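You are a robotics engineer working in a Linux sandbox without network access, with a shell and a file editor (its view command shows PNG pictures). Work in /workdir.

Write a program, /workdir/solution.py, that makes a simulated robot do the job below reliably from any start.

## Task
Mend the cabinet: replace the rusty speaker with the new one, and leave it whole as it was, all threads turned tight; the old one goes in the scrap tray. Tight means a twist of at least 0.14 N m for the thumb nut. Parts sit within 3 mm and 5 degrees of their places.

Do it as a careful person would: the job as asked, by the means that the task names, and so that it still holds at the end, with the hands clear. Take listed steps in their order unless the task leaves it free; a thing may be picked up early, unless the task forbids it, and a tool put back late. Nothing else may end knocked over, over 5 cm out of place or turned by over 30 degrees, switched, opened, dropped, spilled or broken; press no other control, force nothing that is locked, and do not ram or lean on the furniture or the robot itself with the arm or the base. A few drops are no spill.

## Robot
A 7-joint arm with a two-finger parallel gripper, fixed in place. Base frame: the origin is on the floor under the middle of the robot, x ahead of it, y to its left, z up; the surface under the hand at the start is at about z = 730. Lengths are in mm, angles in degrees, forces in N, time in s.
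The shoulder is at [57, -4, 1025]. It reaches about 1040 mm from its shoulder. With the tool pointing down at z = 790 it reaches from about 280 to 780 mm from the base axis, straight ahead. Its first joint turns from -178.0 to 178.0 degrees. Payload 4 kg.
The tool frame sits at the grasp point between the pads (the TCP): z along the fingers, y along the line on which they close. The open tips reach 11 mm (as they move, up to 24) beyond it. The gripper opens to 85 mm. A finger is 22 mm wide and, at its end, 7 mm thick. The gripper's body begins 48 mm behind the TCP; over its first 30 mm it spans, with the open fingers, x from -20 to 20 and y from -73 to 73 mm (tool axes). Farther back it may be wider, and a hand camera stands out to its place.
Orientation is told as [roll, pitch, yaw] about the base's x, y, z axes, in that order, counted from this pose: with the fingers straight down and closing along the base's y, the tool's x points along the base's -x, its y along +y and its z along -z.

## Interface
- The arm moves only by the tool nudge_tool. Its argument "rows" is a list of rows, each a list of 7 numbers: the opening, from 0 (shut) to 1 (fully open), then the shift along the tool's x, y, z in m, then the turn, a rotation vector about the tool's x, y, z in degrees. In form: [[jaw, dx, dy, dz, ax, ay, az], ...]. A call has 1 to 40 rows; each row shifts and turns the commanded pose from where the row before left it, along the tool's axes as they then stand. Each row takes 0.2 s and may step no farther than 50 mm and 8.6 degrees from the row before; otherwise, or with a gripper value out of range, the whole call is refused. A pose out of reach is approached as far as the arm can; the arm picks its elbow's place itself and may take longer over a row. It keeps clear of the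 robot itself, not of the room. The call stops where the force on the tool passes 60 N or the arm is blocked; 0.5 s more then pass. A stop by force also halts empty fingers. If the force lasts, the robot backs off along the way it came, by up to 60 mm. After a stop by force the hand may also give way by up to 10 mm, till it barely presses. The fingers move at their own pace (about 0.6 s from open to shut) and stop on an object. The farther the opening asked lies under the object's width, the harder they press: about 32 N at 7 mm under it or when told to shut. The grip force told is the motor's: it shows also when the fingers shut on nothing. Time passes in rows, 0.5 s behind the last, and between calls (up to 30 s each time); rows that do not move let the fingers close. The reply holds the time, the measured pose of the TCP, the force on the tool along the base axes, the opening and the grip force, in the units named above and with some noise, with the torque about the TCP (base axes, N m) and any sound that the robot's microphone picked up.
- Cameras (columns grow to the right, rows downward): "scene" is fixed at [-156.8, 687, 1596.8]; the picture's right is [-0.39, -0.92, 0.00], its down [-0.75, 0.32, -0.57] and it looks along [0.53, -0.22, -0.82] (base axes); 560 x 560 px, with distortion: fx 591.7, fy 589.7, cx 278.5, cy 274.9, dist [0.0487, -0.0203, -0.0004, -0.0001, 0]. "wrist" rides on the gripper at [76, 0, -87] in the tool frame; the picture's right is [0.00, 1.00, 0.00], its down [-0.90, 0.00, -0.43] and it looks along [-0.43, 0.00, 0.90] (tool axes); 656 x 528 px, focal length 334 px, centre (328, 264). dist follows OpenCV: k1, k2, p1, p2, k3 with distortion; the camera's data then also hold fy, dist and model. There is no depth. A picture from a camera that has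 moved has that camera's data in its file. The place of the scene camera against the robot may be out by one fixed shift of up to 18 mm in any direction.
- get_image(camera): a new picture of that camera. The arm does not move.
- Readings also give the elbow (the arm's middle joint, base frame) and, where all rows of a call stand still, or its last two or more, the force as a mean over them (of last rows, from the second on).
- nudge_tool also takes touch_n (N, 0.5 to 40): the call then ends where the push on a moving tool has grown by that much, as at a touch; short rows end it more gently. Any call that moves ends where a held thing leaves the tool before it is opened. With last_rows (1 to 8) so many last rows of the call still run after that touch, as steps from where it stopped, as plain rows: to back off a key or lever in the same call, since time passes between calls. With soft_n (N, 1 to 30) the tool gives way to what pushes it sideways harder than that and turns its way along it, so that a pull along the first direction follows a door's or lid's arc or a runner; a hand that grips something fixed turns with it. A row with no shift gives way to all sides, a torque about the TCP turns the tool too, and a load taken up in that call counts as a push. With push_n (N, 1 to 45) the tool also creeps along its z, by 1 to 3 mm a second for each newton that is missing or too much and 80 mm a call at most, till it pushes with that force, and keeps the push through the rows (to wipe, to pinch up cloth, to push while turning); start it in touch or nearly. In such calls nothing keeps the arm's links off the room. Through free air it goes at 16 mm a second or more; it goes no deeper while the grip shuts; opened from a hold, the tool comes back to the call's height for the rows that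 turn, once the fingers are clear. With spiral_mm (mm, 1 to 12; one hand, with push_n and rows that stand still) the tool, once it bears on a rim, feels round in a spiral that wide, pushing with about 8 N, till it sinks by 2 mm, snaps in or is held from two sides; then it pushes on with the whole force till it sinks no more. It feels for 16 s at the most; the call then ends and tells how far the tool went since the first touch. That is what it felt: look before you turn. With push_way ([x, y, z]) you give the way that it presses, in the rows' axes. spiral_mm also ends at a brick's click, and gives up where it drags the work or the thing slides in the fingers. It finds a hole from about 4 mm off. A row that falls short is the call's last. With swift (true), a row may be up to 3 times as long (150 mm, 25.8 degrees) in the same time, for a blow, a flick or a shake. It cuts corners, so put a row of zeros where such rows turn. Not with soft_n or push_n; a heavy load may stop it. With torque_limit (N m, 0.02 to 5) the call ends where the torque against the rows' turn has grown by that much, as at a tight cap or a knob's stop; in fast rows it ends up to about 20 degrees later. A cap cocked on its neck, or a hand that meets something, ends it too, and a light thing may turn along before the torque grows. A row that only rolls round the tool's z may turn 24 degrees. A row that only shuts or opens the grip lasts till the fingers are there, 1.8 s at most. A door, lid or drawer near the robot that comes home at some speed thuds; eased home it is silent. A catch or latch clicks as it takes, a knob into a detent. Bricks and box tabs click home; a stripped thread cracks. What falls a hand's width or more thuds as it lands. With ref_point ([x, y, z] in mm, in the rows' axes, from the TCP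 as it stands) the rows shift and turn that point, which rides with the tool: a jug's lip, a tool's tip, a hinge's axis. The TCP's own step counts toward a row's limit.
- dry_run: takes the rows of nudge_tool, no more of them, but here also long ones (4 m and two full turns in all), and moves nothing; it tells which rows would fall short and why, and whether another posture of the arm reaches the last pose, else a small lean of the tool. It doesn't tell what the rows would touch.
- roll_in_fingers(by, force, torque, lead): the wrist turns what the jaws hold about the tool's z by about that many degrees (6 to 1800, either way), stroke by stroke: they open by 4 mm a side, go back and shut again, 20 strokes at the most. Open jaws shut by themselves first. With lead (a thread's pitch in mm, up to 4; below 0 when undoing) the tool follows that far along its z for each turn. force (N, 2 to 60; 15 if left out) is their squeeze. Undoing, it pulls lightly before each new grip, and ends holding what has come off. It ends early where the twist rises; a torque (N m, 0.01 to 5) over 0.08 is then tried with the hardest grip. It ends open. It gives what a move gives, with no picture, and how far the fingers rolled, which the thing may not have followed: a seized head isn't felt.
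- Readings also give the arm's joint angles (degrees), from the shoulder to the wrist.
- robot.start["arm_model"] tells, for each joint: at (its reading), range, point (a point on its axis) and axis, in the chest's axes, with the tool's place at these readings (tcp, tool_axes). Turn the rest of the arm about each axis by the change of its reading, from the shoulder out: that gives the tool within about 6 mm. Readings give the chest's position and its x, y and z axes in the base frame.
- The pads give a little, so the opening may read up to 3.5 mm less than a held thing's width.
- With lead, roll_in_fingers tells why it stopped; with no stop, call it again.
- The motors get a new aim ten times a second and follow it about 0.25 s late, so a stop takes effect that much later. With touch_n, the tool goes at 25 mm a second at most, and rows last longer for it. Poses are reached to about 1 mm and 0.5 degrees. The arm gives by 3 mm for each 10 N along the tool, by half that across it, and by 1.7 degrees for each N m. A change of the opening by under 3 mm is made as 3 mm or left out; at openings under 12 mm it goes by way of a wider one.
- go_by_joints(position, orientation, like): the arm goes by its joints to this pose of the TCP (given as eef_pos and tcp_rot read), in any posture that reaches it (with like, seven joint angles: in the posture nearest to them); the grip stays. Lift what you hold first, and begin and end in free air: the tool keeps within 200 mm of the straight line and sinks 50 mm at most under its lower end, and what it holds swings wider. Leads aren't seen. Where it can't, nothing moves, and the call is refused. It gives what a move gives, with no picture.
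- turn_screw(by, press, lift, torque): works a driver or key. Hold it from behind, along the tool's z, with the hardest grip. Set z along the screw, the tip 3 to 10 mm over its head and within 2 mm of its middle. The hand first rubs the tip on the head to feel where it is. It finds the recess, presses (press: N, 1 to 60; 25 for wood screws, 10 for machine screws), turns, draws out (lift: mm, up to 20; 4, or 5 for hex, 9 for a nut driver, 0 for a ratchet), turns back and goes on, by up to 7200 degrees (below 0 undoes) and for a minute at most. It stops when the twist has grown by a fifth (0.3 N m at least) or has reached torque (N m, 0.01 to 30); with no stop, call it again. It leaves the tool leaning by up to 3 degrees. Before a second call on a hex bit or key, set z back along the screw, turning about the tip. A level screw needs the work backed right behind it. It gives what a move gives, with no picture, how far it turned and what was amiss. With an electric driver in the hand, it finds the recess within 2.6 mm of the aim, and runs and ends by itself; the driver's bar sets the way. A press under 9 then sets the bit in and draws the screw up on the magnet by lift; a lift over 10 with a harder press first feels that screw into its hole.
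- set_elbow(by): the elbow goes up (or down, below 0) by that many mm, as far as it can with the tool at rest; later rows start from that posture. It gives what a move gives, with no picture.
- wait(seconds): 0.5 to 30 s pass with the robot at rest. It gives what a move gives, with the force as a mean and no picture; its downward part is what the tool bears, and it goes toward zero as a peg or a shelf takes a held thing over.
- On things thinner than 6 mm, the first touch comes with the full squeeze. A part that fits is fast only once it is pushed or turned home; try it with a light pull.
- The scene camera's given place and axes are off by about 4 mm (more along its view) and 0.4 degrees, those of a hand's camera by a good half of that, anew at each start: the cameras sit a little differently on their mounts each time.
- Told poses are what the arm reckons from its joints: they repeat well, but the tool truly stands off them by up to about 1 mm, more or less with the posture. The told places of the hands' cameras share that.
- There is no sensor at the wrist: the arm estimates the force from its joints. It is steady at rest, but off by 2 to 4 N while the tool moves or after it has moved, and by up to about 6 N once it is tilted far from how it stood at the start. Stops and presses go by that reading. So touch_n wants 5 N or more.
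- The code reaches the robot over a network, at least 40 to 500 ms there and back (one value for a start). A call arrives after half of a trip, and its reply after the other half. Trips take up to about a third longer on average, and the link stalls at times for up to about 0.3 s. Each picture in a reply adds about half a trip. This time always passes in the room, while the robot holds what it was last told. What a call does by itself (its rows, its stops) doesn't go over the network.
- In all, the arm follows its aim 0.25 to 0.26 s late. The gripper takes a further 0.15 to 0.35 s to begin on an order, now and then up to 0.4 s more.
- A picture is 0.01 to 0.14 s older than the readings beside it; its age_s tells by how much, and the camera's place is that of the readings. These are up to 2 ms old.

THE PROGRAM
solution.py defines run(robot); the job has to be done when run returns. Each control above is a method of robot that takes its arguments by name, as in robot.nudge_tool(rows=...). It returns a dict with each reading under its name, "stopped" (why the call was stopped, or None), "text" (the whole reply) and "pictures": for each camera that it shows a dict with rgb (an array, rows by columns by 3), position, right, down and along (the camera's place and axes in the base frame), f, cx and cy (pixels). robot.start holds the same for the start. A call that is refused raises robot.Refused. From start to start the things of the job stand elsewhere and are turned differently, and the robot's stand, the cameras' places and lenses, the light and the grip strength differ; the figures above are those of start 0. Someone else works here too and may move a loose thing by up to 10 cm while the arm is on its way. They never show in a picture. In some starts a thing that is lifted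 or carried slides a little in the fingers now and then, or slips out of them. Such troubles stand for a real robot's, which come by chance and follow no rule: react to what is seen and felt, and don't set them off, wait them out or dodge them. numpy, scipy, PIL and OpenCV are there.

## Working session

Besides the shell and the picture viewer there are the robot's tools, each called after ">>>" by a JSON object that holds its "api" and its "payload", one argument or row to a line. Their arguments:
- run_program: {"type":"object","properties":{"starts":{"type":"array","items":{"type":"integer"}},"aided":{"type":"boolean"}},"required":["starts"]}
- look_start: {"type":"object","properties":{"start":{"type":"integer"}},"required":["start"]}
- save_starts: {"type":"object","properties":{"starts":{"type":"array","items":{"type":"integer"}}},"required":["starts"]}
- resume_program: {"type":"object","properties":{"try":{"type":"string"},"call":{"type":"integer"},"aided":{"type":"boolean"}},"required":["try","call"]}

Start 0 reads:
time_s: 0.0
eef_pos: [456.8, 53.8, 1040.1]
tcp_rot: [0.1, 0.0, 0.0]
contact_force: [0.0, 0.0, 0.0]
ft_torque: [0.0, 0.0, 0.0]
grip_width: 85.3
grasp_force: 0.1
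joint angles: [-36.0, 24.9, -64.1, 90.7, 22.7, 78.7, 149.6]
elbow: [194.0, -108.0, 1408.8]
chest position: [0.1, 0.0, 1025.0]
chest axes: [[1.0, 0.0, 0.0], [0.0, 1.0, 0.0], [0.0, 0.0, 1.0]]
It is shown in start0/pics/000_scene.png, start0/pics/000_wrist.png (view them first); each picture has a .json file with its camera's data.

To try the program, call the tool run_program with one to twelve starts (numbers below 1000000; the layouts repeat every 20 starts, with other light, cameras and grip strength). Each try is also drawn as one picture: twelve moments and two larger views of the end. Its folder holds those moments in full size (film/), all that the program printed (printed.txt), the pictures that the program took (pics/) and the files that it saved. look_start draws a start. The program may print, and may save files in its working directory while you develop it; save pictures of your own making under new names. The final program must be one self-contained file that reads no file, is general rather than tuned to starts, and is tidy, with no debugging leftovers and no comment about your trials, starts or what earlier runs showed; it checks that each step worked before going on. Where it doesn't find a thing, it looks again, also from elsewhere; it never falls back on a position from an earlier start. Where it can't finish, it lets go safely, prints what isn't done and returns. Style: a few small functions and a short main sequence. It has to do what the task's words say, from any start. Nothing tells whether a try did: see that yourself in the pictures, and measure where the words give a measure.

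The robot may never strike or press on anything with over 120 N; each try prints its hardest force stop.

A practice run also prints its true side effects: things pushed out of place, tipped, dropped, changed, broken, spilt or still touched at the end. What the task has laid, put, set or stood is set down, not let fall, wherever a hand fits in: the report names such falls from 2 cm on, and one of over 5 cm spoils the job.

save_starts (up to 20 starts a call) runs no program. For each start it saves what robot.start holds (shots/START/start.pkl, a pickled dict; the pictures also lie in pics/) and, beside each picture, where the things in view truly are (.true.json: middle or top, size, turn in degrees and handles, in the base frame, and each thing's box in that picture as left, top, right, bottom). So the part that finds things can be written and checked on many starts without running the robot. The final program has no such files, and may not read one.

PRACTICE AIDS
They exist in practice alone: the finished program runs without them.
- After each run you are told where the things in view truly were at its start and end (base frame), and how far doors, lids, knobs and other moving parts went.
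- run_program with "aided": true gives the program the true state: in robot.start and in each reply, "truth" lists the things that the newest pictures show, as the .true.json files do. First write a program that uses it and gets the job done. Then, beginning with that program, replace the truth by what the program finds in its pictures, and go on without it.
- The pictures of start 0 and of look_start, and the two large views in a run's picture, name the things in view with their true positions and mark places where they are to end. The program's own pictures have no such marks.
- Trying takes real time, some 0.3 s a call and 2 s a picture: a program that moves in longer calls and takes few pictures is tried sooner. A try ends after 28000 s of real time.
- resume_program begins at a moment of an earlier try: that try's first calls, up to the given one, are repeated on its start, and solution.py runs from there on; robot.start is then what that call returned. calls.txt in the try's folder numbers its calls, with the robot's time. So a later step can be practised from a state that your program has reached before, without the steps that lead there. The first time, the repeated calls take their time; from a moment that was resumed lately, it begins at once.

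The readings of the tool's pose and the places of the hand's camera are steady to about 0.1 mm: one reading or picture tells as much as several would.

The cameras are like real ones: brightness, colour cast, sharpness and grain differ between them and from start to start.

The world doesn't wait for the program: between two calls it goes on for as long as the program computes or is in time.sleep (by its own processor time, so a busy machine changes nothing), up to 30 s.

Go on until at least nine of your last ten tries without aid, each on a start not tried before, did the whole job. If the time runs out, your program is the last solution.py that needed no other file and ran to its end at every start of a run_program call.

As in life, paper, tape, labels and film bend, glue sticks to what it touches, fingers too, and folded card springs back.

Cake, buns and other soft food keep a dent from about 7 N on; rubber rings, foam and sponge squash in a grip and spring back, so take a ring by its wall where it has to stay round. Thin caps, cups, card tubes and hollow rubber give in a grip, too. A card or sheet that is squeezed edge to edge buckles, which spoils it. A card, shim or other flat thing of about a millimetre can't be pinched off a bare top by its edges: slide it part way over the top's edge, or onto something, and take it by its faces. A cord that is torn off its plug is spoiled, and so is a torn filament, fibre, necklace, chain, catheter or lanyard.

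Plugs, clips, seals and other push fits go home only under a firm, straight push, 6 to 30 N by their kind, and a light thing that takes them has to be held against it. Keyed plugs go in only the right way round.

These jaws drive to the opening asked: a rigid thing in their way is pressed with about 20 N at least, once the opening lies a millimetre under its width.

```bash
cd /workdir; ls -laR . | head -50; cat start0/pics/*.json; nproc; free -g; python3 -c "import cv2, scipy, numpy; print(cv2.__version__, scipy.__version__, numpy.__version__)"
```

```text
.:
total 16
drwxr-xr-x  4 agent agent 4096 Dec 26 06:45 .
drwxr-xr-x 22 root  root  4096 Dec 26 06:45 ..
drwxr-xr-x  2 agent agent 4096 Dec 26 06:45 pics
drwxr-xr-x  3 agent agent 4096 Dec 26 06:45 start0

./pics:
total 8
drwxr-xr-x 2 agent agent 4096 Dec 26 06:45 .
drwxr-xr-x 4 agent agent 4096 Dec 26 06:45 ..

./start0:
total 12
drwxr-xr-x 3 agent agent 4096 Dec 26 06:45 .
drwxr-xr-x 4 agent agent 4096 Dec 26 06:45 ..
drwxr-xr-x 2 agent agent 4096 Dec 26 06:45 pics

./start0/pics:
total 904
drwxr-xr-x 2 agent agent   4096 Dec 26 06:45 .
drwxr-xr-x 3 agent agent   4096 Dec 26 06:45 ..
-rw-r--r-- 1 agent agent    278 Jan  1  1970 000_scene.json
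-rw-r--r-- 1 agent agent 448109 Jan  1  1970 000_scene.png
-rw-r--r-- 1 agent agent    190 Jan  1  1970 000_wrist.json
-rw-r--r-- 1 agent agent 458586 Jan  1  1970 000_wrist.png
{"position": [-156.8, 687.0, 1596.8], "right": [-0.3934, -0.9194, 0.0], "down": [-0.7543, 0.3227, -0.5717], "along": [0.5256, -0.2249, -0.8205], "f": 591.7, "cx": 278.5, "cy": 274.9, "fy": 589.7, "dist": [0.0487, -0.0203, -0.0004, -0.0001, 0], "model": "radial", "age_s": 0.044}{"position": [381.1, 54.2, 1127.1], "right": [0.0013, 1.0, 0.0009], "down": [0.9039, -0.0014, 0.428], "along": [0.428, 0.0002, -0.9039], "f": 334.4, "cx": 328.0, "cy": 264.0, "age_s": 0.031}2
               total        used        free      shared  buff/cache   available
Mem:               3           0           3           0           0           3
Swap:              0           0           0
4.12.0 1.16.1 2.3.5
```

View /workdir/start0/pics/000_scene.png

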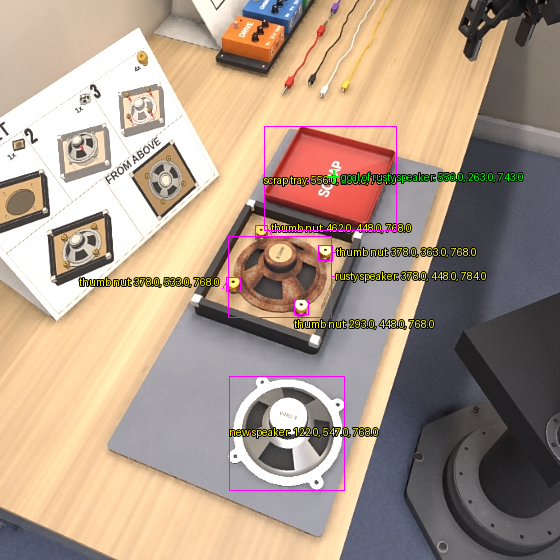

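View /workdir/start0/pics/000_wrist.png

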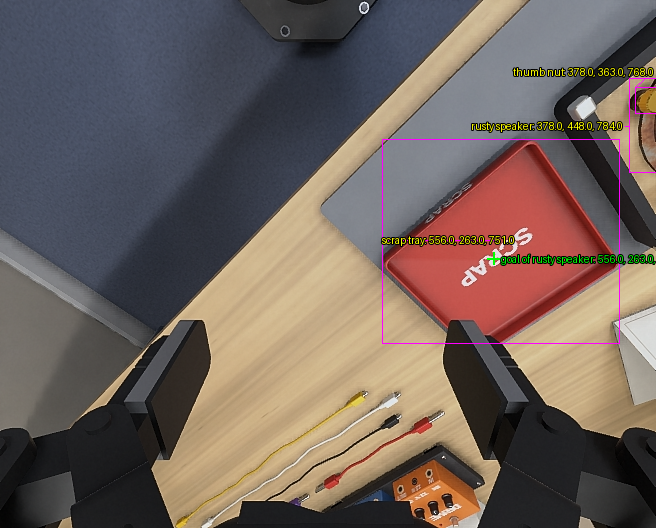

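>>> {"api": "save_starts", "payload": {
  "starts": [0,1,2,3,4,5,6,7,8,9,10,11,12,13,14,15,16,17,18,19]
}}

```text
shots/0: start.pkl, pics/000_scene.true.json, pics/000_wrist.true.json
shots/1: start.pkl, pics/000_scene.true.json, pics/000_wrist.true.json
shots/2: start.pkl, pics/000_scene.true.json, pics/000_wrist.true.json
shots/3: start.pkl, pics/000_scene.true.json, pics/000_wrist.true.json
shots/4: start.pkl, pics/000_scene.true.json, pics/000_wrist.true.json
shots/5: start.pkl, pics/000_scene.true.json, pics/000_wrist.true.json
shots/6: start.pkl, pics/000_scene.true.json, pics/000_wrist.true.json
shots/7: start.pkl, pics/000_scene.true.json, pics/000_wrist.true.json
shots/8: start.pkl, pics/000_scene.true.json, pics/000_wrist.true.json
shots/9: start.pkl, pics/000_scene.true.json, pics/000_wrist.true.json
shots/10: start.pkl, pics/000_scene.true.json, pics/000_wrist.true.json
shots/11: start.pkl, pics/000_scene.true.json, pics/000_wrist.true.json
shots/12: start.pkl, pics/000_scene.true.json, pics/000_wrist.true.json
shots/13: start.pkl, pics/000_scene.true.json, pics/000_wrist.true.json
shots/14: start.pkl, pics/000_scene.true.json, pics/000_wrist.true.json
shots/15: start.pkl, pics/000_scene.true.json, pics/000_wrist.true.json
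shots/16: start.pkl, pics/000_scene.true.json, pics/000_wrist.true.json
shots/17: start.pkl, pics/000_scene.true.json, pics/000_wrist.true.json
shots/18: start.pkl, pics/000_scene.true.json, pics/000_wrist.true.json
shots/19: start.pkl, pics/000_scene.true.json, pics/000_wrist.true.json
```

>>> {"api": "look_start", "payload": {
  "start": 1
}}

```text
time_s: 0.0
eef_pos: [347.2, 302.7, 1010.5]
tcp_rot: [0.1, 0.0, 0.0]
contact_force: [0.0, 0.0, 0.0]
ft_torque: [0.0, 0.0, 0.0]
grip_width: 85.1
grasp_force: 0.0
joint angles: [45.0, 16.8, -1.7, 93.3, 0.5, 69.8, 133.2]
elbow: [150.0, 81.9, 1428.0]
chest position: [-0.0, 0.1, 1024.9]
chest axes: [[1.0, 0.0, 0.0], [0.0, 1.0, 0.0], [0.0, 0.0, 1.0]]
pictures: runs/002_start1/pics/000_scene.png, runs/002_start1/pics/000_wrist.png
```

```bash
cd /workdir; ls -R shots/0 runs; cat shots/0/pics/*.true.json; python3 -c "
import pickle
d=pickle.load(open('shots/0/start.pkl','rb'))
for k,v in d.items():
    if k=='pictures':
        for c,p in v.items(): print(c,{a:(b if a!='rgb' else b.shape) for a,b in p.items()})
    else: print(k,repr(v))
"
python3 -c "
from PIL import Image
for n,(a,b) in enumerate([(0,6),(6,12),(12,18)]):
    im=Image.new('RGB',(560*3,560*2))
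    for i in range(a,b):
        im.paste(Image.open(f'shots/{i}/pics/000_scene.png'),((i-a)%3*560,(i-a)//3*560))
    im.save(f'pics/m{n}.png')
"
```

```text
runs:
002_start1

runs/002_start1:
pics

runs/002_start1/pics:
000_scene.json
000_scene.png
000_wrist.json
000_wrist.png

shots/0:
pics
start.pkl

shots/0/pics:
000_scene.json
000_scene.png
000_scene.true.json
000_wrist.json
000_wrist.png
000_wrist.true.json
{"time_s": 0.0, "things": [{"name": "new speaker", "centre": [122.0, 547.0, 768.0], "size": [160.0, 160.0, 58.0], "yaw": 49.0, "tilt": 0, "foot_top_z": [739.0, 797.0], "handles": [[122.0, 547.0, 786.0]], "box": [229, 376, 344, 490]}, {"name": "thumb nut", "centre": [293.0, 448.0, 768.0], "size": [22.0, 22.0, 19.0], "yaw": -45.0, "tilt": 0, "foot_top_z": [759.0, 778.0], "box": [294, 299, 308, 314]}, {"name": "thumb nut", "centre": [378.0, 533.0, 768.0], "size": [22.0, 22.0, 19.0], "yaw": -45.0, "tilt": 0, "foot_top_z": [759.0, 778.0], "box": [226, 277, 240, 291]}, {"name": "thumb nut", "centre": [378.0, 363.0, 768.0], "size": [22.0, 22.0, 19.0], "yaw": -45.0, "tilt": 0, "foot_top_z": [759.0, 778.0], "box": [318, 245, 332, 260]}, {"name": "thumb nut", "centre": [462.0, 448.0, 768.0], "size": [22.0, 22.0, 19.0], "yaw": -45.0, "tilt": 0, "foot_top_z": [759.0, 778.0], "box": [255, 225, 267, 239]}, {"name": "rusty speaker", "centre": [378.0, 448.0, 784.0], "size": [160.0, 160.0, 58.0], "yaw": -45.0, "tilt": 0, "foot_top_z": [755.0, 813.0], "handles": [[378.0, 448.0, 802.0]], "box": [228, 236, 331, 317]}, {"name": "scrap tray", "top": [556.0, 263.0, 743.0], "size": [196.0, 196.0], "yaw": 135.0}, {"name": "scrap tray", "centre": [556.0, 263.0, 751.0], "size": [205.0, 205.0, 24.0], "yaw": -45.0, "tilt": 0, "foot_top_z": [739.0, 763.0], "box": [264, 126, 396, 230]}]}{"time_s":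 0.0, "things": [{"name": "new speaker", "centre": [122.0, 547.0, 768.0], "size": [160.0, 160.0, 58.0], "yaw": 49.0, "tilt": 0, "foot_top_z": [739.0, 797.0], "handles": [[122.0, 547.0, 786.0]]}, {"name": "thumb nut", "centre": [293.0, 448.0, 768.0], "size": [22.0, 22.0, 19.0], "yaw": -45.0, "tilt": 0, "foot_top_z": [759.0, 778.0]}, {"name": "thumb nut", "centre": [378.0, 533.0, 768.0], "size": [22.0, 22.0, 19.0], "yaw": -45.0, "tilt": 0, "foot_top_z": [759.0, 778.0]}, {"name": "thumb nut", "centre": [378.0, 363.0, 768.0], "size": [22.0, 22.0, 19.0], "yaw": -45.0, "tilt": 0, "foot_top_z": [759.0, 778.0], "box": [635, 87, 656, 113]}, {"name": "thumb nut", "centre": [462.0, 448.0, 768.0], "size": [22.0, 22.0, 19.0], "yaw": -45.0, "tilt": 0, "foot_top_z": [759.0, 778.0]}, {"name": "rusty speaker", "centre": [378.0, 448.0, 784.0], "size": [160.0, 160.0, 58.0], "yaw": -45.0, "tilt": 0, "foot_top_z": [755.0, 813.0], "handles": [[378.0, 448.0, 802.0]], "box": [629, 78, 656, 172]}, {"name": "scrap tray", "top": [556.0, 263.0, 743.0], "size": [196.0, 196.0], "yaw": 135.0}, {"name": "scrap tray", "centre": [556.0, 263.0, 751.0], "size": [205.0, 205.0, 24.0], "yaw": -45.0, "tilt": 0, "foot_top_z": [739.0, 763.0], "box": [382, 139, 619, 343]}]}stopped None
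text 'time_s: 0.0\neef_pos: [456.8, 53.8, 1040.1]\ntcp_rot: [0.1, 0.0, 0.0]\ncontact_force: [0.0, 0.0, 0.0]\nft_torque: [0.0, 0.0, 0.0]\ngrip_width: 85.3\ngrasp_force: 0.1\njoint angles: [-36.0, 24.9, -64.1, 90.7, 22.7, 78.7, 149.6]\nelbow: [194.0, -108.0, 1408.8]\nchest position: [0.1, 0.0, 1025.0]\nchest axes: [[1.0, 0.0, 0.0], [0.0, 1.0, 0.0], [0.0, 0.0, 1.0]]'
time_s 0.0
eef_pos [456.8, 53.8, 1040.1]
tcp_rot [0.1, 0.0, 0.0]
contact_force [0.0, 0.0, 0.0]
ft_torque [0.0, 0.0, 0.0]
grip_width 85.3
grasp_force 0.1
joint angles [-36.0, 24.9, -64.1, 90.7, 22.7, 78.7, 149.6]
elbow [194.0, -108.0, 1408.8]
chest position [0.1, 0.0, 1025.0]
chest axes [[1.0, 0.0, 0.0], [0.0, 1.0, 0.0], [0.0, 0.0, 1.0]]
scene {'position': array([-156.8,  687. , 1596.8]), 'right': array([-0.3934, -0.9194,  0.    ]), 'down': array([-0.7543,  0.3227, -0.5717]), 'along': array([ 0.5256, -0.2249, -0.8205]), 'f': 591.7, 'cx': 278.5, 'cy': 274.9, 'fy': 589.7, 'dist': array([ 0.0487, -0.0203, -0.0004, -0.0001,  0.    ]), 'model': 'radial', 'age_s': 0.044, 'rgb': (560, 560, 3)}
wrist {'position': array([ 381.1,   54.2, 1127.1]), 'right': array([1.3e-03, 1.0e+00, 9.0e-04]), 'down': array([ 0.9039, -0.0014,  0.428 ]), 'along': array([ 4.280e-01,  2.000e-04, -9.039e-01]), 'f': 334.4, 'cx': 328.0, 'cy': 264.0, 'age_s': 0.031, 'rgb': (528, 656, 3)}
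arm_model {'at': [-36.05, 24.92, -64.06, 90.74, 22.66, 78.67, 149.6], 'range': [[-175.0, 175.0], [-126.0, 126.0], [-175.0, 175.0], [2.0, 145.0], [-175.0, 175.0], [-117.0, 117.0], [-175.0, 175.0]], 'point': [[60.0, 0.0, -128.4], [56.8, -4.3, 0.0], [124.7, -61.7, 190.8], [193.8, -108.5, 384.0], [367.5, 0.4, 345.6], [456.9, 53.2, 324.8], [456.8, 53.5, 157.4]], 'axis': [[0.0, 0.0, 1.0], [0.5884, 0.8086, 0.0], [-0.3406, 0.2479, -0.9069], [-0.4021, 0.8335, 0.3788], [-0.8454, -0.4969, 0.196], [-0.5065, 0.8622, 0.0011], [0.0002, -0.0012, 1.0]], 'slides': [False, False, False, False, False, False, False], 'tcp': [456.8, 53.7, 15.3], 'tool_axes': [[-1.0, -0.0006, 0.0002], [-0.0006, 1.0, 0.0012], [-0.0002, 0.0012, -1.0]]}
```

View /workdir/pics/m0.png

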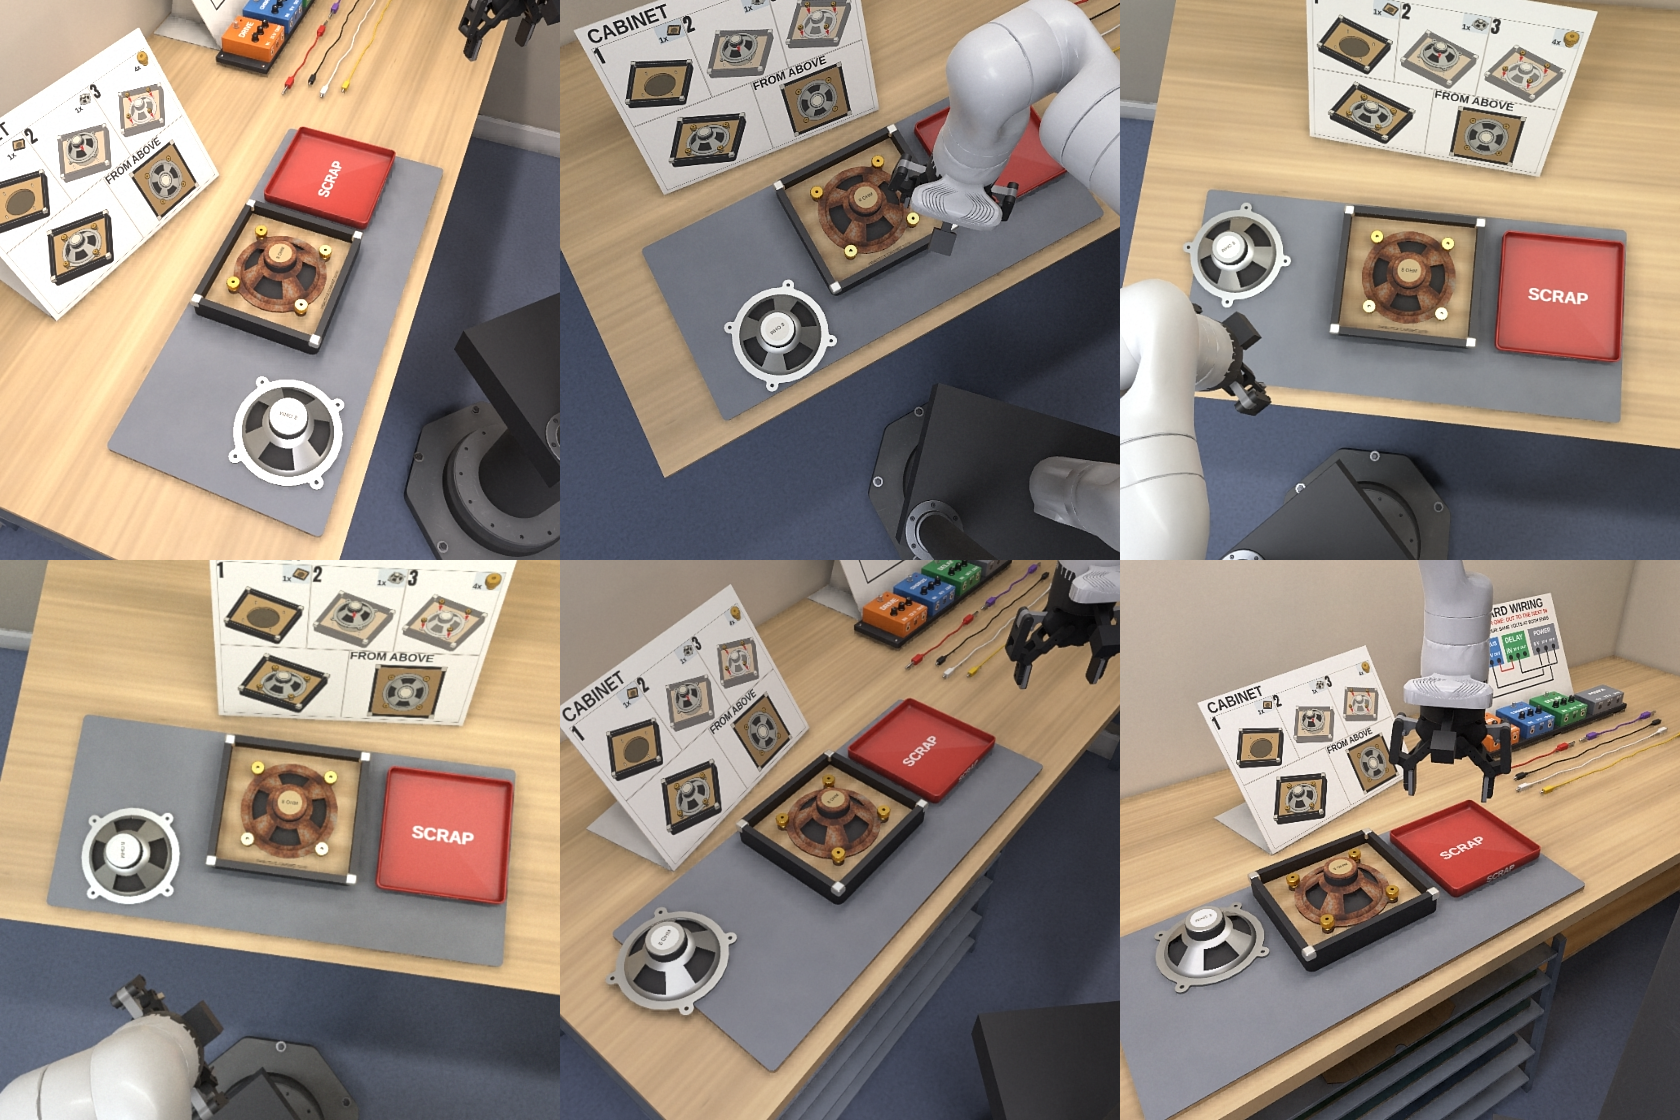

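View /workdir/pics/m1.png

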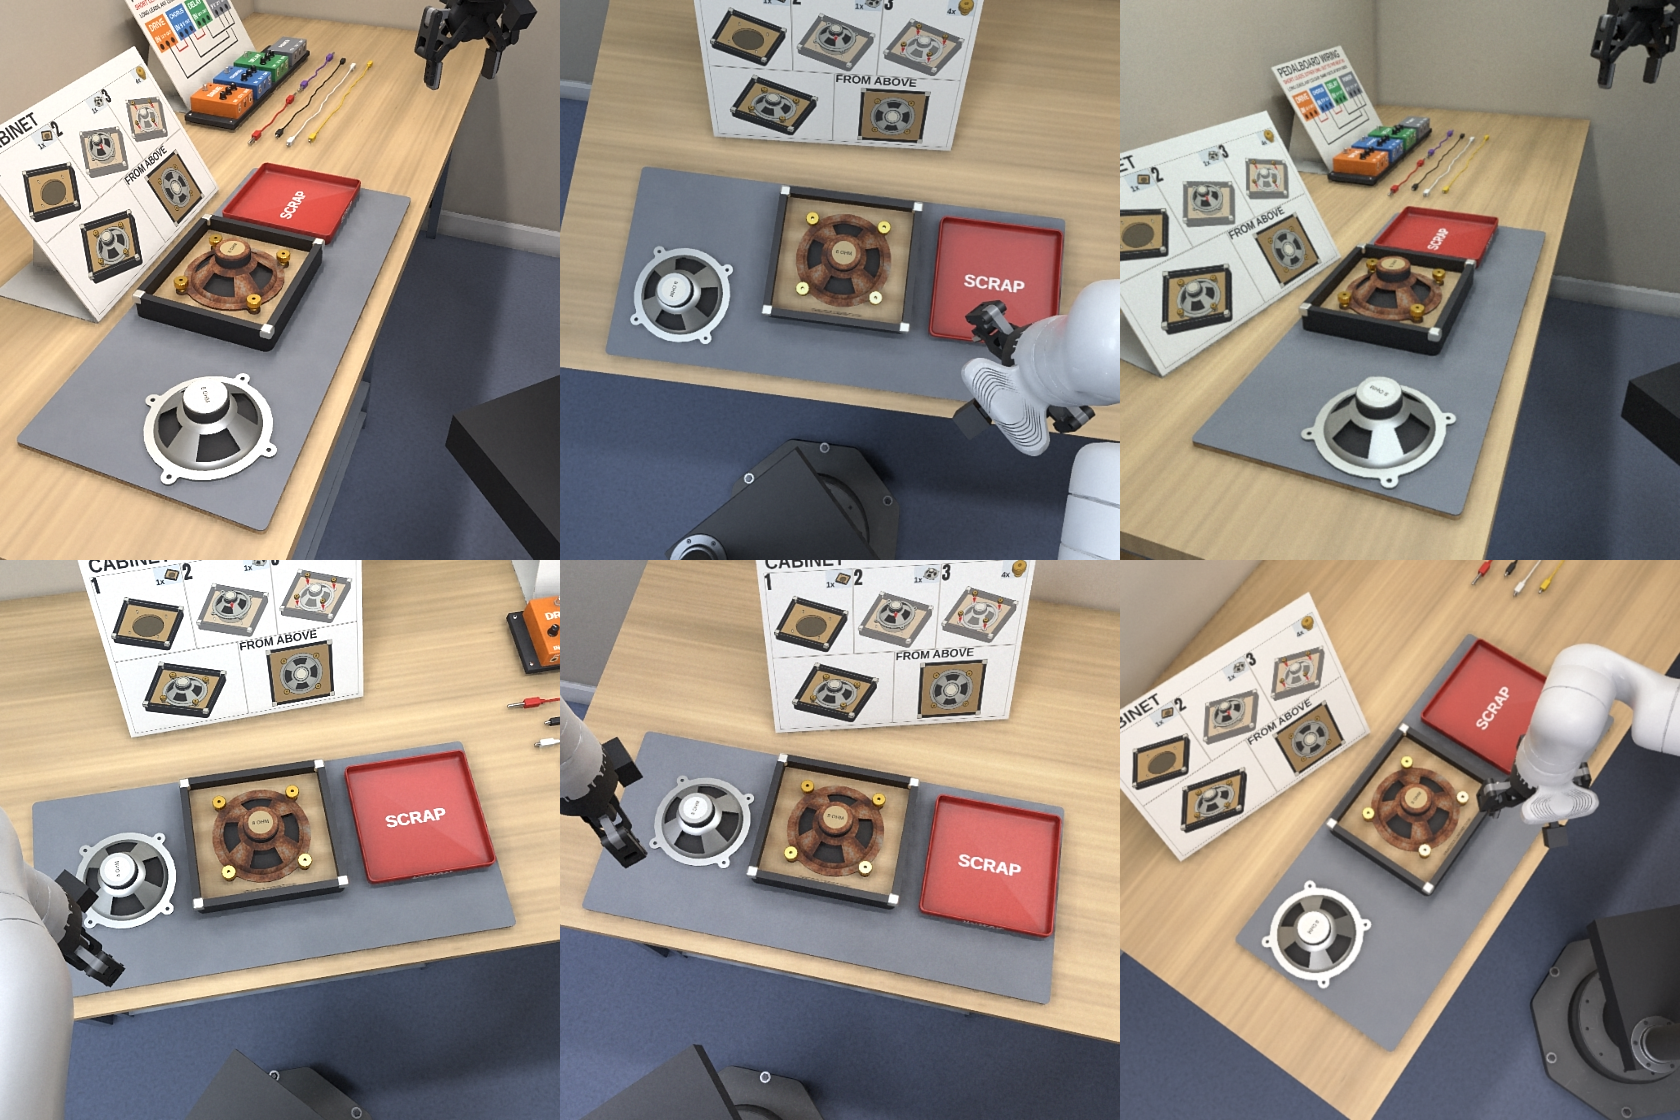

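View /workdir/pics/m2.png

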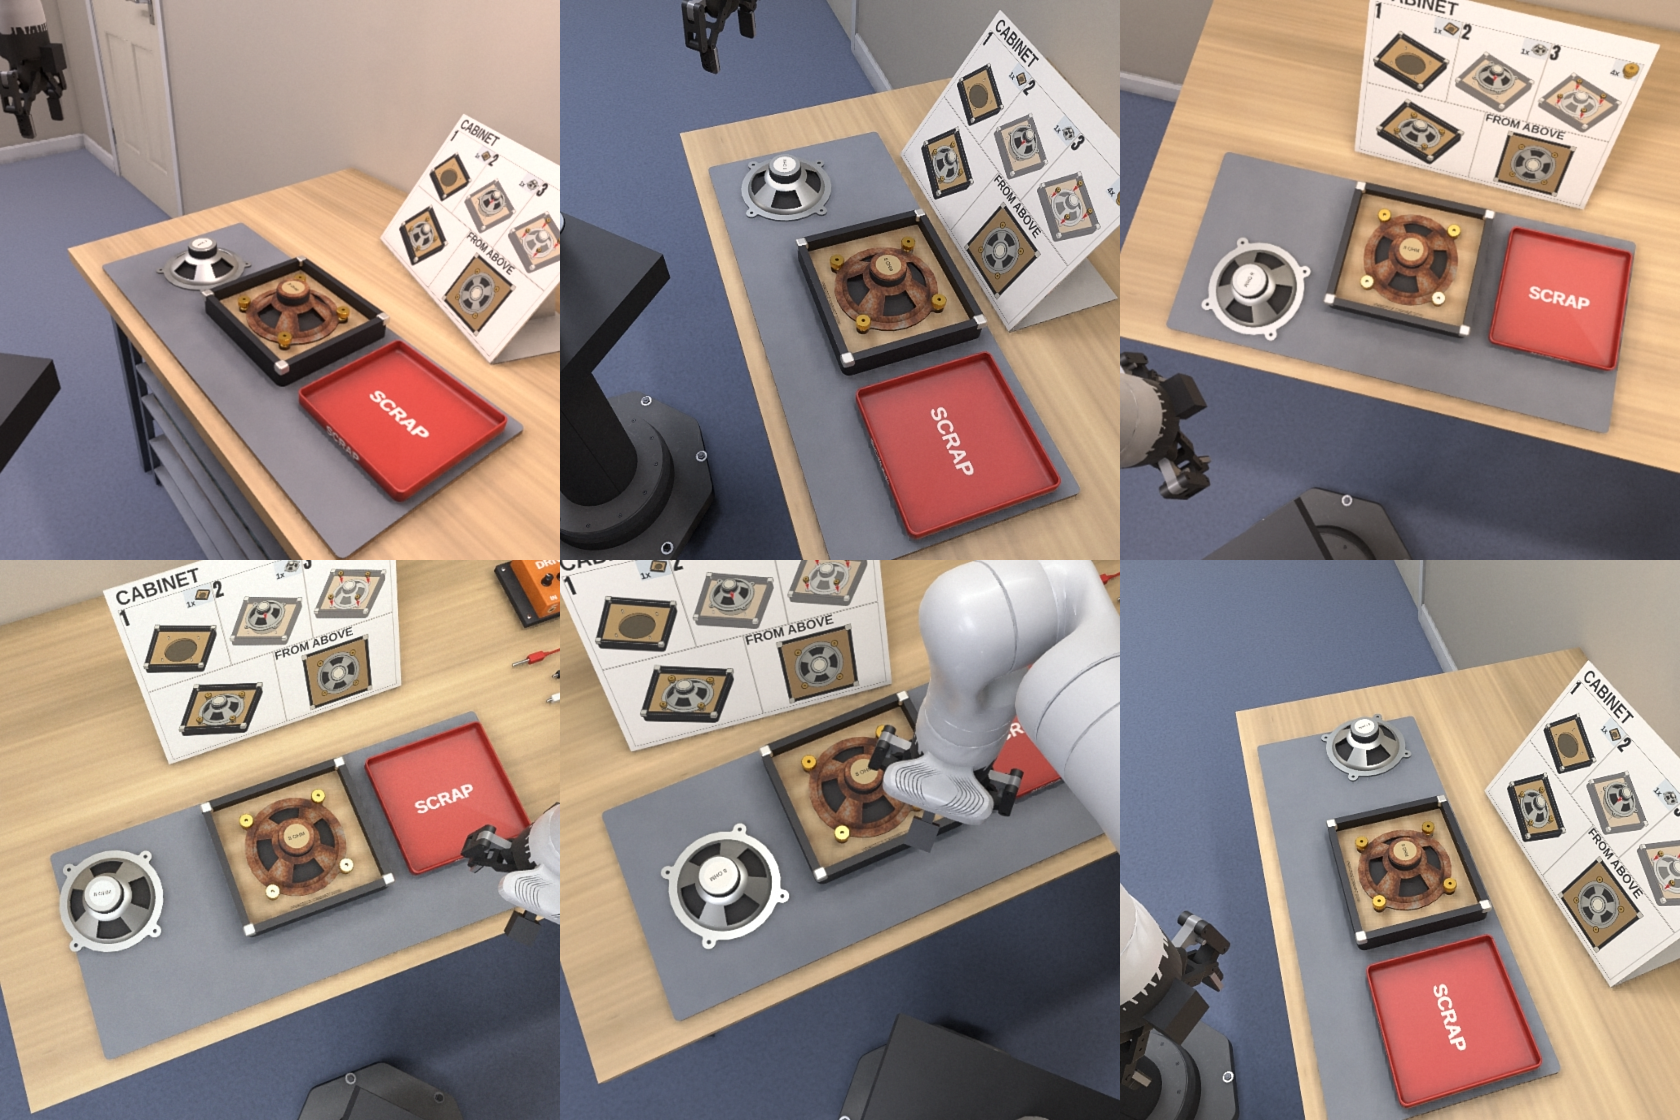

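```bash
cd /workdir; python3 -c "
import pickle,json,numpy as np
for i in range(20):
    d=pickle.load(open(f'shots/{i}/start.pkl','rb'))
    t=json.load(open(f'shots/{i}/pics/000_scene.true.json'))['things']
    print(i,d['eef_pos'],d['tcp_rot'],d['joint angles'],d['chest position'],'cam',d['pictures']['scene']['position'],d['pictures']['scene']['f'],d['pictures']['wrist']['f'])
    for x in t:
        if 'centre' in x and x['name']!='thumb nut': print('    ',x['name'],x['centre'],x['size'],x['yaw'],x['foot_top_z'], 'r=%.0f'%np.hypot(*x['centre'][:2]))
    print('    nuts',[x['centre'] for x in t if x['name']=='thumb nut'], set(tuple(x['size']) for x in t if x['name']=='thumb nut'))
"
```

```text
0 [456.8, 53.8, 1040.1] [0.1, 0.0, 0.0] [-36.0, 24.9, -64.1, 90.7, 22.7, 78.7, 149.6] [0.1, 0.0, 1025.0] cam [-156.8  687.  1596.8] 591.7 334.4
     new speaker [122.0, 547.0, 768.0] [160.0, 160.0, 58.0] 49.0 [739.0, 797.0] r=560
     rusty speaker [378.0, 448.0, 784.0] [160.0, 160.0, 58.0] -45.0 [755.0, 813.0] r=586
     scrap tray [556.0, 263.0, 751.0] [205.0, 205.0, 24.0] -45.0 [739.0, 763.0] r=615
    nuts [[293.0, 448.0, 768.0], [378.0, 533.0, 768.0], [378.0, 363.0, 768.0], [462.0, 448.0, 768.0]] {(22.0, 22.0, 19.0)}
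1 [347.2, 302.7, 1010.5] [0.1, 0.0, 0.0] [45.0, 16.8, -1.7, 93.3, 0.5, 69.8, 133.2] [-0.0, 0.1, 1024.9] cam [  53.3  353.5 1719.7] 592.6 334.4
     new speaker [166.0, 487.0, 768.0] [160.0, 160.0, 58.0] 144.0 [739.0, 797.0] r=515
     rusty speaker [413.0, 413.0, 784.0] [160.0, 160.0, 58.0] -45.0 [755.0, 813.0] r=584
     speaker cabinet front [413.0, 413.0, 759.0] [240.0, 220.0, 40.0] -45.0 [739.0, 779.0] r=584
     grey job board [385.0, 385.0, 734.0] [740.0, 330.0, 9.0] -45.0 [730.0, 739.0] r=544
     scrap tray [591.0, 228.0, 751.0] [205.0, 205.0, 24.0] -45.0 [739.0, 763.0] r=633
    nuts [[328.0, 413.0, 768.0], [413.0, 498.0, 768.0], [413.0, 328.0, 768.0], [498.0, 413.0, 768.0]] {(22.0, 22.0, 19.0)}
2 [180.3, 395.5, 1016.9] [0.0, 0.0, 0.0] [72.4, 16.1, -0.6, 93.0, 0.2, 71.0, 107.0] [0.1, -0.1, 1024.7] cam [ 312.6  227.4 1780.6] 611.9 334.4
     new speaker [245.0, 598.0, 768.0] [160.0, 160.0, 58.0] 178.0 [739.0, 797.0] r=646
     rusty speaker [448.0, 378.0, 784.0] [160.0, 160.0, 58.0] -45.0 [755.0, 813.0] r=586
     grey job board [420.0, 349.0, 734.0] [740.0, 330.0, 9.0] -45.0 [730.0, 739.0] r=546
     speaker cabinet front [448.0, 378.0, 759.0] [240.0, 220.0, 40.0] -45.0 [739.0, 779.0] r=586
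    nuts [[363.0, 378.0, 768.0], [448.0, 462.0, 768.0], [448.0, 293.0, 768.0], [533.0, 378.0, 768.0]] {(22.0, 22.0, 19.0)}
3 [161.4, 340.3, 1091.2] [0.0, 0.0, -0.1] [72.1, 6.0, -1.2, 91.8, 0.1, 82.2, 106.5] [0.1, -0.0, 1025.0] cam [ 289.2  336.1 1770. ] 626.4 334.4
     new speaker [197.0, 619.0, 768.0] [160.0, 160.0, 58.0] -125.0 [739.0, 797.0] r=650
     rusty speaker [448.0, 519.0, 784.0] [160.0, 160.0, 58.0] -45.0 [755.0, 813.0] r=686
    nuts [[363.0, 519.0, 768.0], [448.0, 604.0, 768.0], [448.0, 434.0, 768.0], [533.0, 519.0, 768.0]] {(22.0, 22.0, 19.0)}
4 [464.2, 89.5, 1062.6] [0.0, 0.0, 0.0] [-27.4, 24.2, -59.7, 85.2, 21.0, 82.5, 147.2] [0.1, 0.2, 1024.9] cam [-183.7  431.4 1545.1] 628.0 334.4
     new speaker [292.0, 631.0, 768.0] [160.0, 160.0, 58.0] -28.0 [739.0, 797.0] r=695
     rusty speaker [519.0, 378.0, 784.0] [160.0, 160.0, 58.0] -45.0 [755.0, 813.0] r=642
     scrap tray [697.0, 192.0, 751.0] [205.0, 205.0, 24.0] -45.0 [739.0, 763.0] r=723
     grey job board [491.0, 349.0, 734.0] [740.0, 330.0, 9.0] -45.0 [730.0, 739.0] r=602
     speaker cabinet front [519.0, 378.0, 759.0] [240.0, 220.0, 40.0] -45.0 [739.0, 779.0] r=642
    nuts [[434.0, 378.0, 768.0], [519.0, 462.0, 768.0], [519.0, 293.0, 768.0], [604.0, 378.0, 768.0]] {(22.0, 22.0, 19.0)}
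5 [420.3, 310.2, 1017.5] [0.0, 0.0, 0.0] [34.9, 24.6, -8.7, 80.7, 3.7, 75.0, 136.2] [0.1, 0.0, 1024.9] cam [-195.4  265.9 1397.9] 563.9 334.4
     new speaker [350.0, 657.0, 768.0] [160.0, 160.0, 58.0] 133.0 [739.0, 797.0] r=744
     rusty speaker [484.0, 484.0, 784.0] [160.0, 160.0, 58.0] -45.0 [755.0, 813.0] r=684
     grey job board [455.0, 455.0, 734.0] [740.0, 330.0, 9.0] -45.0 [730.0, 739.0] r=643
     speaker cabinet front [484.0, 484.0, 759.0] [240.0, 220.0, 40.0] -45.0 [739.0, 779.0] r=684
     scrap tray [662.0, 298.0, 751.0] [205.0, 205.0, 24.0] -45.0 [739.0, 763.0] r=726
    nuts [[399.0, 484.0, 768.0], [484.0, 569.0, 768.0], [484.0, 399.0, 768.0], [569.0, 484.0, 768.0]] {(22.0, 22.0, 19.0)}
6 [456.3, 55.5, 1054.1] [0.0, 0.0, 0.0] [-35.7, 24.0, -63.9, 88.8, 21.7, 80.8, 150.3] [-0.1, -0.1, 1024.8] cam [-237.3  621.9 1385.9] 636.3 334.4
     new speaker [271.0, 504.0, 768.0] [160.0, 160.0, 58.0] 174.0 [739.0, 797.0] r=572
     rusty speaker [519.0, 378.0, 784.0] [160.0, 160.0, 58.0] -45.0 [755.0, 813.0] r=642
     scrap tray [697.0, 192.0, 751.0] [205.0, 205.0, 24.0] -45.0 [739.0, 763.0] r=723
     grey job board [491.0, 349.0, 734.0] [740.0, 330.0, 9.0] -45.0 [730.0, 739.0] r=602
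     speaker cabinet front [519.0, 378.0, 759.0] [240.0, 220.0, 40.0] -45.0 [739.0, 779.0] r=642
    nuts [[434.0, 378.0, 768.0], [519.0, 462.0, 768.0], [519.0, 293.0, 768.0], [604.0, 378.0, 768.0]] {(22.0, 22.0, 19.0)}
7 [435.3, 154.5, 1093.0] [0.0, 0.0, 0.0] [-14.1, 19.4, -51.7, 82.0, 15.1, 85.8, 142.9] [-0.0, 0.0, 1024.8] cam [ 265.9  254.1 1765. ] 615.6 334.4
     new speaker [164.0, 533.0, 768.0] [160.0, 160.0, 58.0] -143.0 [739.0, 797.0] r=558
     rusty speaker [413.0, 413.0, 784.0] [160.0, 160.0, 58.0] -45.0 [755.0, 813.0] r=584
     scrap tray [591.0, 228.0, 751.0] [205.0, 205.0, 24.0] -45.0 [739.0, 763.0] r=633
     speaker cabinet front [413.0, 413.0, 759.0] [240.0, 220.0, 40.0] -45.0 [739.0, 779.0] r=584
     grey job board [385.0, 385.0, 734.0] [740.0, 330.0, 9.0] -45.0 [730.0, 739.0] r=544
    nuts [[328.0, 413.0, 768.0], [413.0, 498.0, 768.0], [413.0, 328.0, 768.0], [498.0, 413.0, 768.0]] {(22.0, 22.0, 19.0)}
8 [444.8, 20.5, 1070.4] [-0.1, -0.1, 0.0] [126.7, -39.1, 81.6, 91.9, 38.8, 93.8, 135.5] [-0.1, -0.0, 1024.9] cam [-264.4  768.7 1250.7] 581.5 334.4
     new speaker [228.0, 552.0, 768.0] [160.0, 160.0, 58.0] 28.0 [739.0, 797.0] r=597
     rusty speaker [484.0, 413.0, 784.0] [160.0, 160.0, 58.0] -45.0 [755.0, 813.0] r=636
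     scrap tray [662.0, 228.0, 751.0] [205.0, 205.0, 24.0] -45.0 [739.0, 763.0] r=700
    nuts [[399.0, 413.0, 768.0], [484.0, 498.0, 768.0], [484.0, 328.0, 768.0], [569.0, 413.0, 768.0]] {(22.0, 22.0, 19.0)}
9 [152.8, 411.5, 987.5] [0.1, 0.0, -0.1] [76.4, 18.5, -1.0, 95.3, 0.3, 66.1, 102.5] [0.0, -0.0, 1024.8] cam [ 200.   144.1 1693.1] 616.8 334.4
     new speaker [264.0, 512.0, 768.0] [160.0, 160.0, 58.0] 46.0 [739.0, 797.0] r=576
     rusty speaker [448.0, 378.0, 784.0] [160.0, 160.0, 58.0] -45.0 [755.0, 813.0] r=586
     grey job board [420.0, 349.0, 734.0] [740.0, 330.0, 9.0] -45.0 [730.0, 739.0] r=546
     speaker cabinet front [448.0, 378.0, 759.0] [240.0, 220.0, 40.0] -45.0 [739.0, 779.0] r=586
    nuts [[363.0, 378.0, 768.0], [448.0, 462.0, 768.0], [448.0, 293.0, 768.0], [533.0, 378.0, 768.0]] {(22.0, 22.0, 19.0)}
10 [257.0, 432.0, 1035.7] [0.0, 0.0, 0.0] [65.2, 23.4, -0.1, 78.6, 0.0, 78.0, 114.7] [-0.2, -0.0, 1024.9] cam [ 334.2   72.7 1678.1] 596.7 334.4
     new speaker [345.0, 519.0, 768.0] [160.0, 160.0, 58.0] 40.0 [739.0, 797.0] r=623
     rusty speaker [519.0, 378.0, 784.0] [160.0, 160.0, 58.0] -45.0 [755.0, 813.0] r=642
     speaker cabinet front [519.0, 378.0, 759.0] [240.0, 220.0, 40.0] -45.0 [739.0, 779.0] r=642
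     grey job board [491.0, 349.0, 734.0] [740.0, 330.0, 9.0] -45.0 [730.0, 739.0] r=602
    nuts [[434.0, 378.0, 768.0], [519.0, 462.0, 768.0], [519.0, 293.0, 768.0], [604.0, 378.0, 768.0]] {(22.0, 22.0, 19.0)}
11 [292.5, 354.9, 1037.2] [-0.1, 0.0, 0.1] [55.8, 16.7, -1.1, 88.2, 0.3, 75.1, 123.1] [-0.0, -0.0, 1024.8] cam [ -31.9  597.3 2032.5] 755.7 334.4
     new speaker [225.0, 692.0, 768.0] [160.0, 160.0, 58.0] 135.0 [739.0, 797.0] r=728
     rusty speaker [413.0, 484.0, 784.0] [160.0, 160.0, 58.0] -45.0 [755.0, 813.0] r=636
     grey job board [385.0, 455.0, 734.0] [740.0, 330.0, 9.0] -45.0 [730.0, 739.0] r=596
     speaker cabinet front [413.0, 484.0, 759.0] [240.0, 220.0, 40.0] -45.0 [739.0, 779.0] r=636
     scrap tray [591.0, 298.0, 751.0] [205.0, 205.0, 24.0] -45.0 [739.0, 763.0] r=662
    nuts [[328.0, 484.0, 768.0], [413.0, 569.0, 768.0], [413.0, 399.0, 768.0], [498.0, 484.0, 768.0]] {(22.0, 22.0, 19.0)}
12 [88.7, 451.0, 1041.0] [0.1, -0.2, 0.1] [86.1, 20.1, -0.2, 82.7, 0.2, 77.1, 93.8] [-0.0, -0.0, 1024.8] cam [ 624.2 -391.  1343.3] 558.1 334.4
     new speaker [319.0, 520.0, 768.0] [160.0, 160.0, 58.0] -117.0 [739.0, 797.0] r=610
     rusty speaker [519.0, 378.0, 784.0] [160.0, 160.0, 58.0] -45.0 [755.0, 813.0] r=642
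    nuts [[434.0, 378.0, 768.0], [519.0, 462.0, 768.0], [519.0, 293.0, 768.0], [604.0, 378.0, 768.0]] {(22.0, 22.0, 19.0)}
13 [238.5, 371.5, 1056.1] [0.0, 0.0, 0.0] [63.9, 14.5, -0.2, 87.8, 0.0, 77.8, 115.8] [-0.2, 0.0, 1024.8] cam [ 709.4 -268.7 1581.9] 660.1 334.4
     new speaker [267.0, 441.0, 768.0] [160.0, 160.0, 58.0] 119.0 [739.0, 797.0] r=516
     rusty speaker [519.0, 307.0, 784.0] [160.0, 160.0, 58.0] -45.0 [755.0, 813.0] r=603
     speaker cabinet front [519.0, 307.0, 759.0] [240.0, 220.0, 40.0] -45.0 [739.0, 779.0] r=603
     grey job board [491.0, 279.0, 734.0] [740.0, 330.0, 9.0] -45.0 [730.0, 739.0] r=565
    nuts [[434.0, 307.0, 768.0], [519.0, 392.0, 768.0], [519.0, 222.0, 768.0], [604.0, 307.0, 768.0]] {(22.0, 22.0, 19.0)}
14 [160.0, 340.6, 1093.0] [0.0, 0.0, 0.0] [72.4, 5.9, -1.1, 91.6, 0.1, 82.5, 106.5] [-0.1, -0.1, 1024.9] cam [ 346.3  203.2 1758.7] 616.2 334.4
     new speaker [273.0, 544.0, 768.0] [160.0, 160.0, 58.0] -147.0 [739.0, 797.0] r=609
     rusty speaker [519.0, 448.0, 784.0] [160.0, 160.0, 58.0] -45.0 [755.0, 813.0] r=686
    nuts [[434.0, 448.0, 768.0], [519.0, 533.0, 768.0], [519.0, 363.0, 768.0], [604.0, 448.0, 768.0]] {(22.0, 22.0, 19.0)}
15 [459.7, 176.1, 989.3] [0.0, 0.0, -0.1] [-1.5, 24.7, -36.7, 91.2, 15.5, 69.2, 141.7] [-0.0, 0.1, 1024.8] cam [ 177.8  360.2 1760.2] 655.4 334.4
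     new speaker [252.0, 672.0, 768.0] [160.0, 160.0, 58.0] -55.0 [739.0, 797.0] r=718
     rusty speaker [448.0, 448.0, 784.0] [160.0, 160.0, 58.0] -45.0 [755.0, 813.0] r=634
     scrap tray [626.0, 263.0, 751.0] [205.0, 205.0, 24.0] -45.0 [739.0, 763.0] r=679
     grey job board [420.0, 420.0, 734.0] [740.0, 330.0, 9.0] -45.0 [730.0, 739.0] r=594
     speaker cabinet front [448.0, 448.0, 759.0] [240.0, 220.0, 40.0] -45.0 [739.0, 779.0] r=634
    nuts [[363.0, 448.0, 768.0], [448.0, 533.0, 768.0], [448.0, 363.0, 768.0], [533.0, 448.0, 768.0]] {(22.0, 22.0, 19.0)}
16 [364.4, 273.3, 1023.8] [0.0, 0.0, 0.0] [35.6, 15.5, -8.1, 92.7, 2.3, 71.9, 136.0] [-0.2, -0.1, 1024.9] cam [  75.   283.8 1698.1] 674.7 334.4
     new speaker [240.0, 511.0, 768.0] [160.0, 160.0, 58.0] 144.0 [739.0, 797.0] r=565
     rusty speaker [448.0, 378.0, 784.0] [160.0, 160.0, 58.0] -45.0 [755.0, 813.0] r=586
     speaker cabinet front [448.0, 378.0, 759.0] [240.0, 220.0, 40.0] -45.0 [739.0, 779.0] r=586
     grey job board [420.0, 349.0, 734.0] [740.0, 330.0, 9.0] -45.0 [730.0, 739.0] r=546
     scrap tray [626.0, 192.0, 751.0] [205.0, 205.0, 24.0] -45.0 [739.0, 763.0] r=655
    nuts [[363.0, 378.0, 768.0], [448.0, 462.0, 768.0], [448.0, 293.0, 768.0], [533.0, 378.0, 768.0]] {(22.0, 22.0, 19.0)}
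17 [448.8, 99.8, 1093.1] [0.0, 0.0, 0.0] [-31.0, 25.3, -70.3, 82.4, 23.8, 88.6, 142.0] [-0.1, -0.0, 1024.7] cam [ 701.8   56.5 1613.1] 583.7 334.4
     new speaker [235.0, 742.0, 768.0] [160.0, 160.0, 58.0] -121.0 [739.0, 797.0] r=778
     rusty speaker [448.0, 519.0, 784.0] [160.0, 160.0, 58.0] -45.0 [755.0, 813.0] r=686
    nuts [[363.0, 519.0, 768.0], [448.0, 604.0, 768.0], [448.0, 434.0, 768.0], [533.0, 519.0, 768.0]] {(22.0, 22.0, 19.0)}
18 [423.8, 118.2, 988.4] [0.0, -0.1, 0.0] [-19.0, 20.2, -49.1, 100.8, 16.5, 66.5, 145.0] [0.1, -0.1, 1024.9] cam [ 246.1  311.3 1750.1] 655.3 334.4
     new speaker [356.0, 637.0, 768.0] [160.0, 160.0, 58.0] -160.0 [739.0, 797.0] r=730
     rusty speaker [554.0, 413.0, 784.0] [160.0, 160.0, 58.0] -45.0 [755.0, 813.0] r=691
     grey job board [526.0, 385.0, 734.0] [740.0, 330.0, 9.0] -45.0 [730.0, 739.0] r=652
     speaker cabinet front [554.0, 413.0, 759.0] [240.0, 220.0, 40.0] -45.0 [739.0, 779.0] r=691
     scrap tray [733.0, 228.0, 751.0] [205.0, 205.0, 24.0] -45.0 [739.0, 763.0] r=768
    nuts [[470.0, 413.0, 768.0], [554.0, 498.0, 768.0], [554.0, 328.0, 768.0], [639.0, 413.0, 768.0]] {(22.0, 22.0, 19.0)}
19 [97.6, 427.8, 1004.8] [0.0, -0.1, 0.0] [83.2, 18.7, -2.3, 91.6, 0.9, 69.7, 94.4] [0.2, -0.1, 1024.8] cam [ 691.8 -489.2 1061.3] 556.7 334.4
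     new speaker [150.0, 475.0, 768.0] [160.0, 160.0, 58.0] 94.0 [739.0, 797.0] r=498
     rusty speaker [413.0, 342.0, 784.0] [160.0, 160.0, 58.0] -45.0 [755.0, 813.0] r=536
     grey job board [385.0, 314.0, 734.0] [740.0, 330.0, 9.0] -45.0 [730.0, 739.0] r=497
     speaker cabinet front [413.0, 342.0, 759.0] [240.0, 220.0, 40.0] -45.0 [739.0, 779.0] r=536
    nuts [[328.0, 342.0, 768.0], [413.0, 427.0, 768.0], [413.0, 257.0, 768.0], [498.0, 342.0, 768.0]] {(22.0, 22.0, 19.0)}
```

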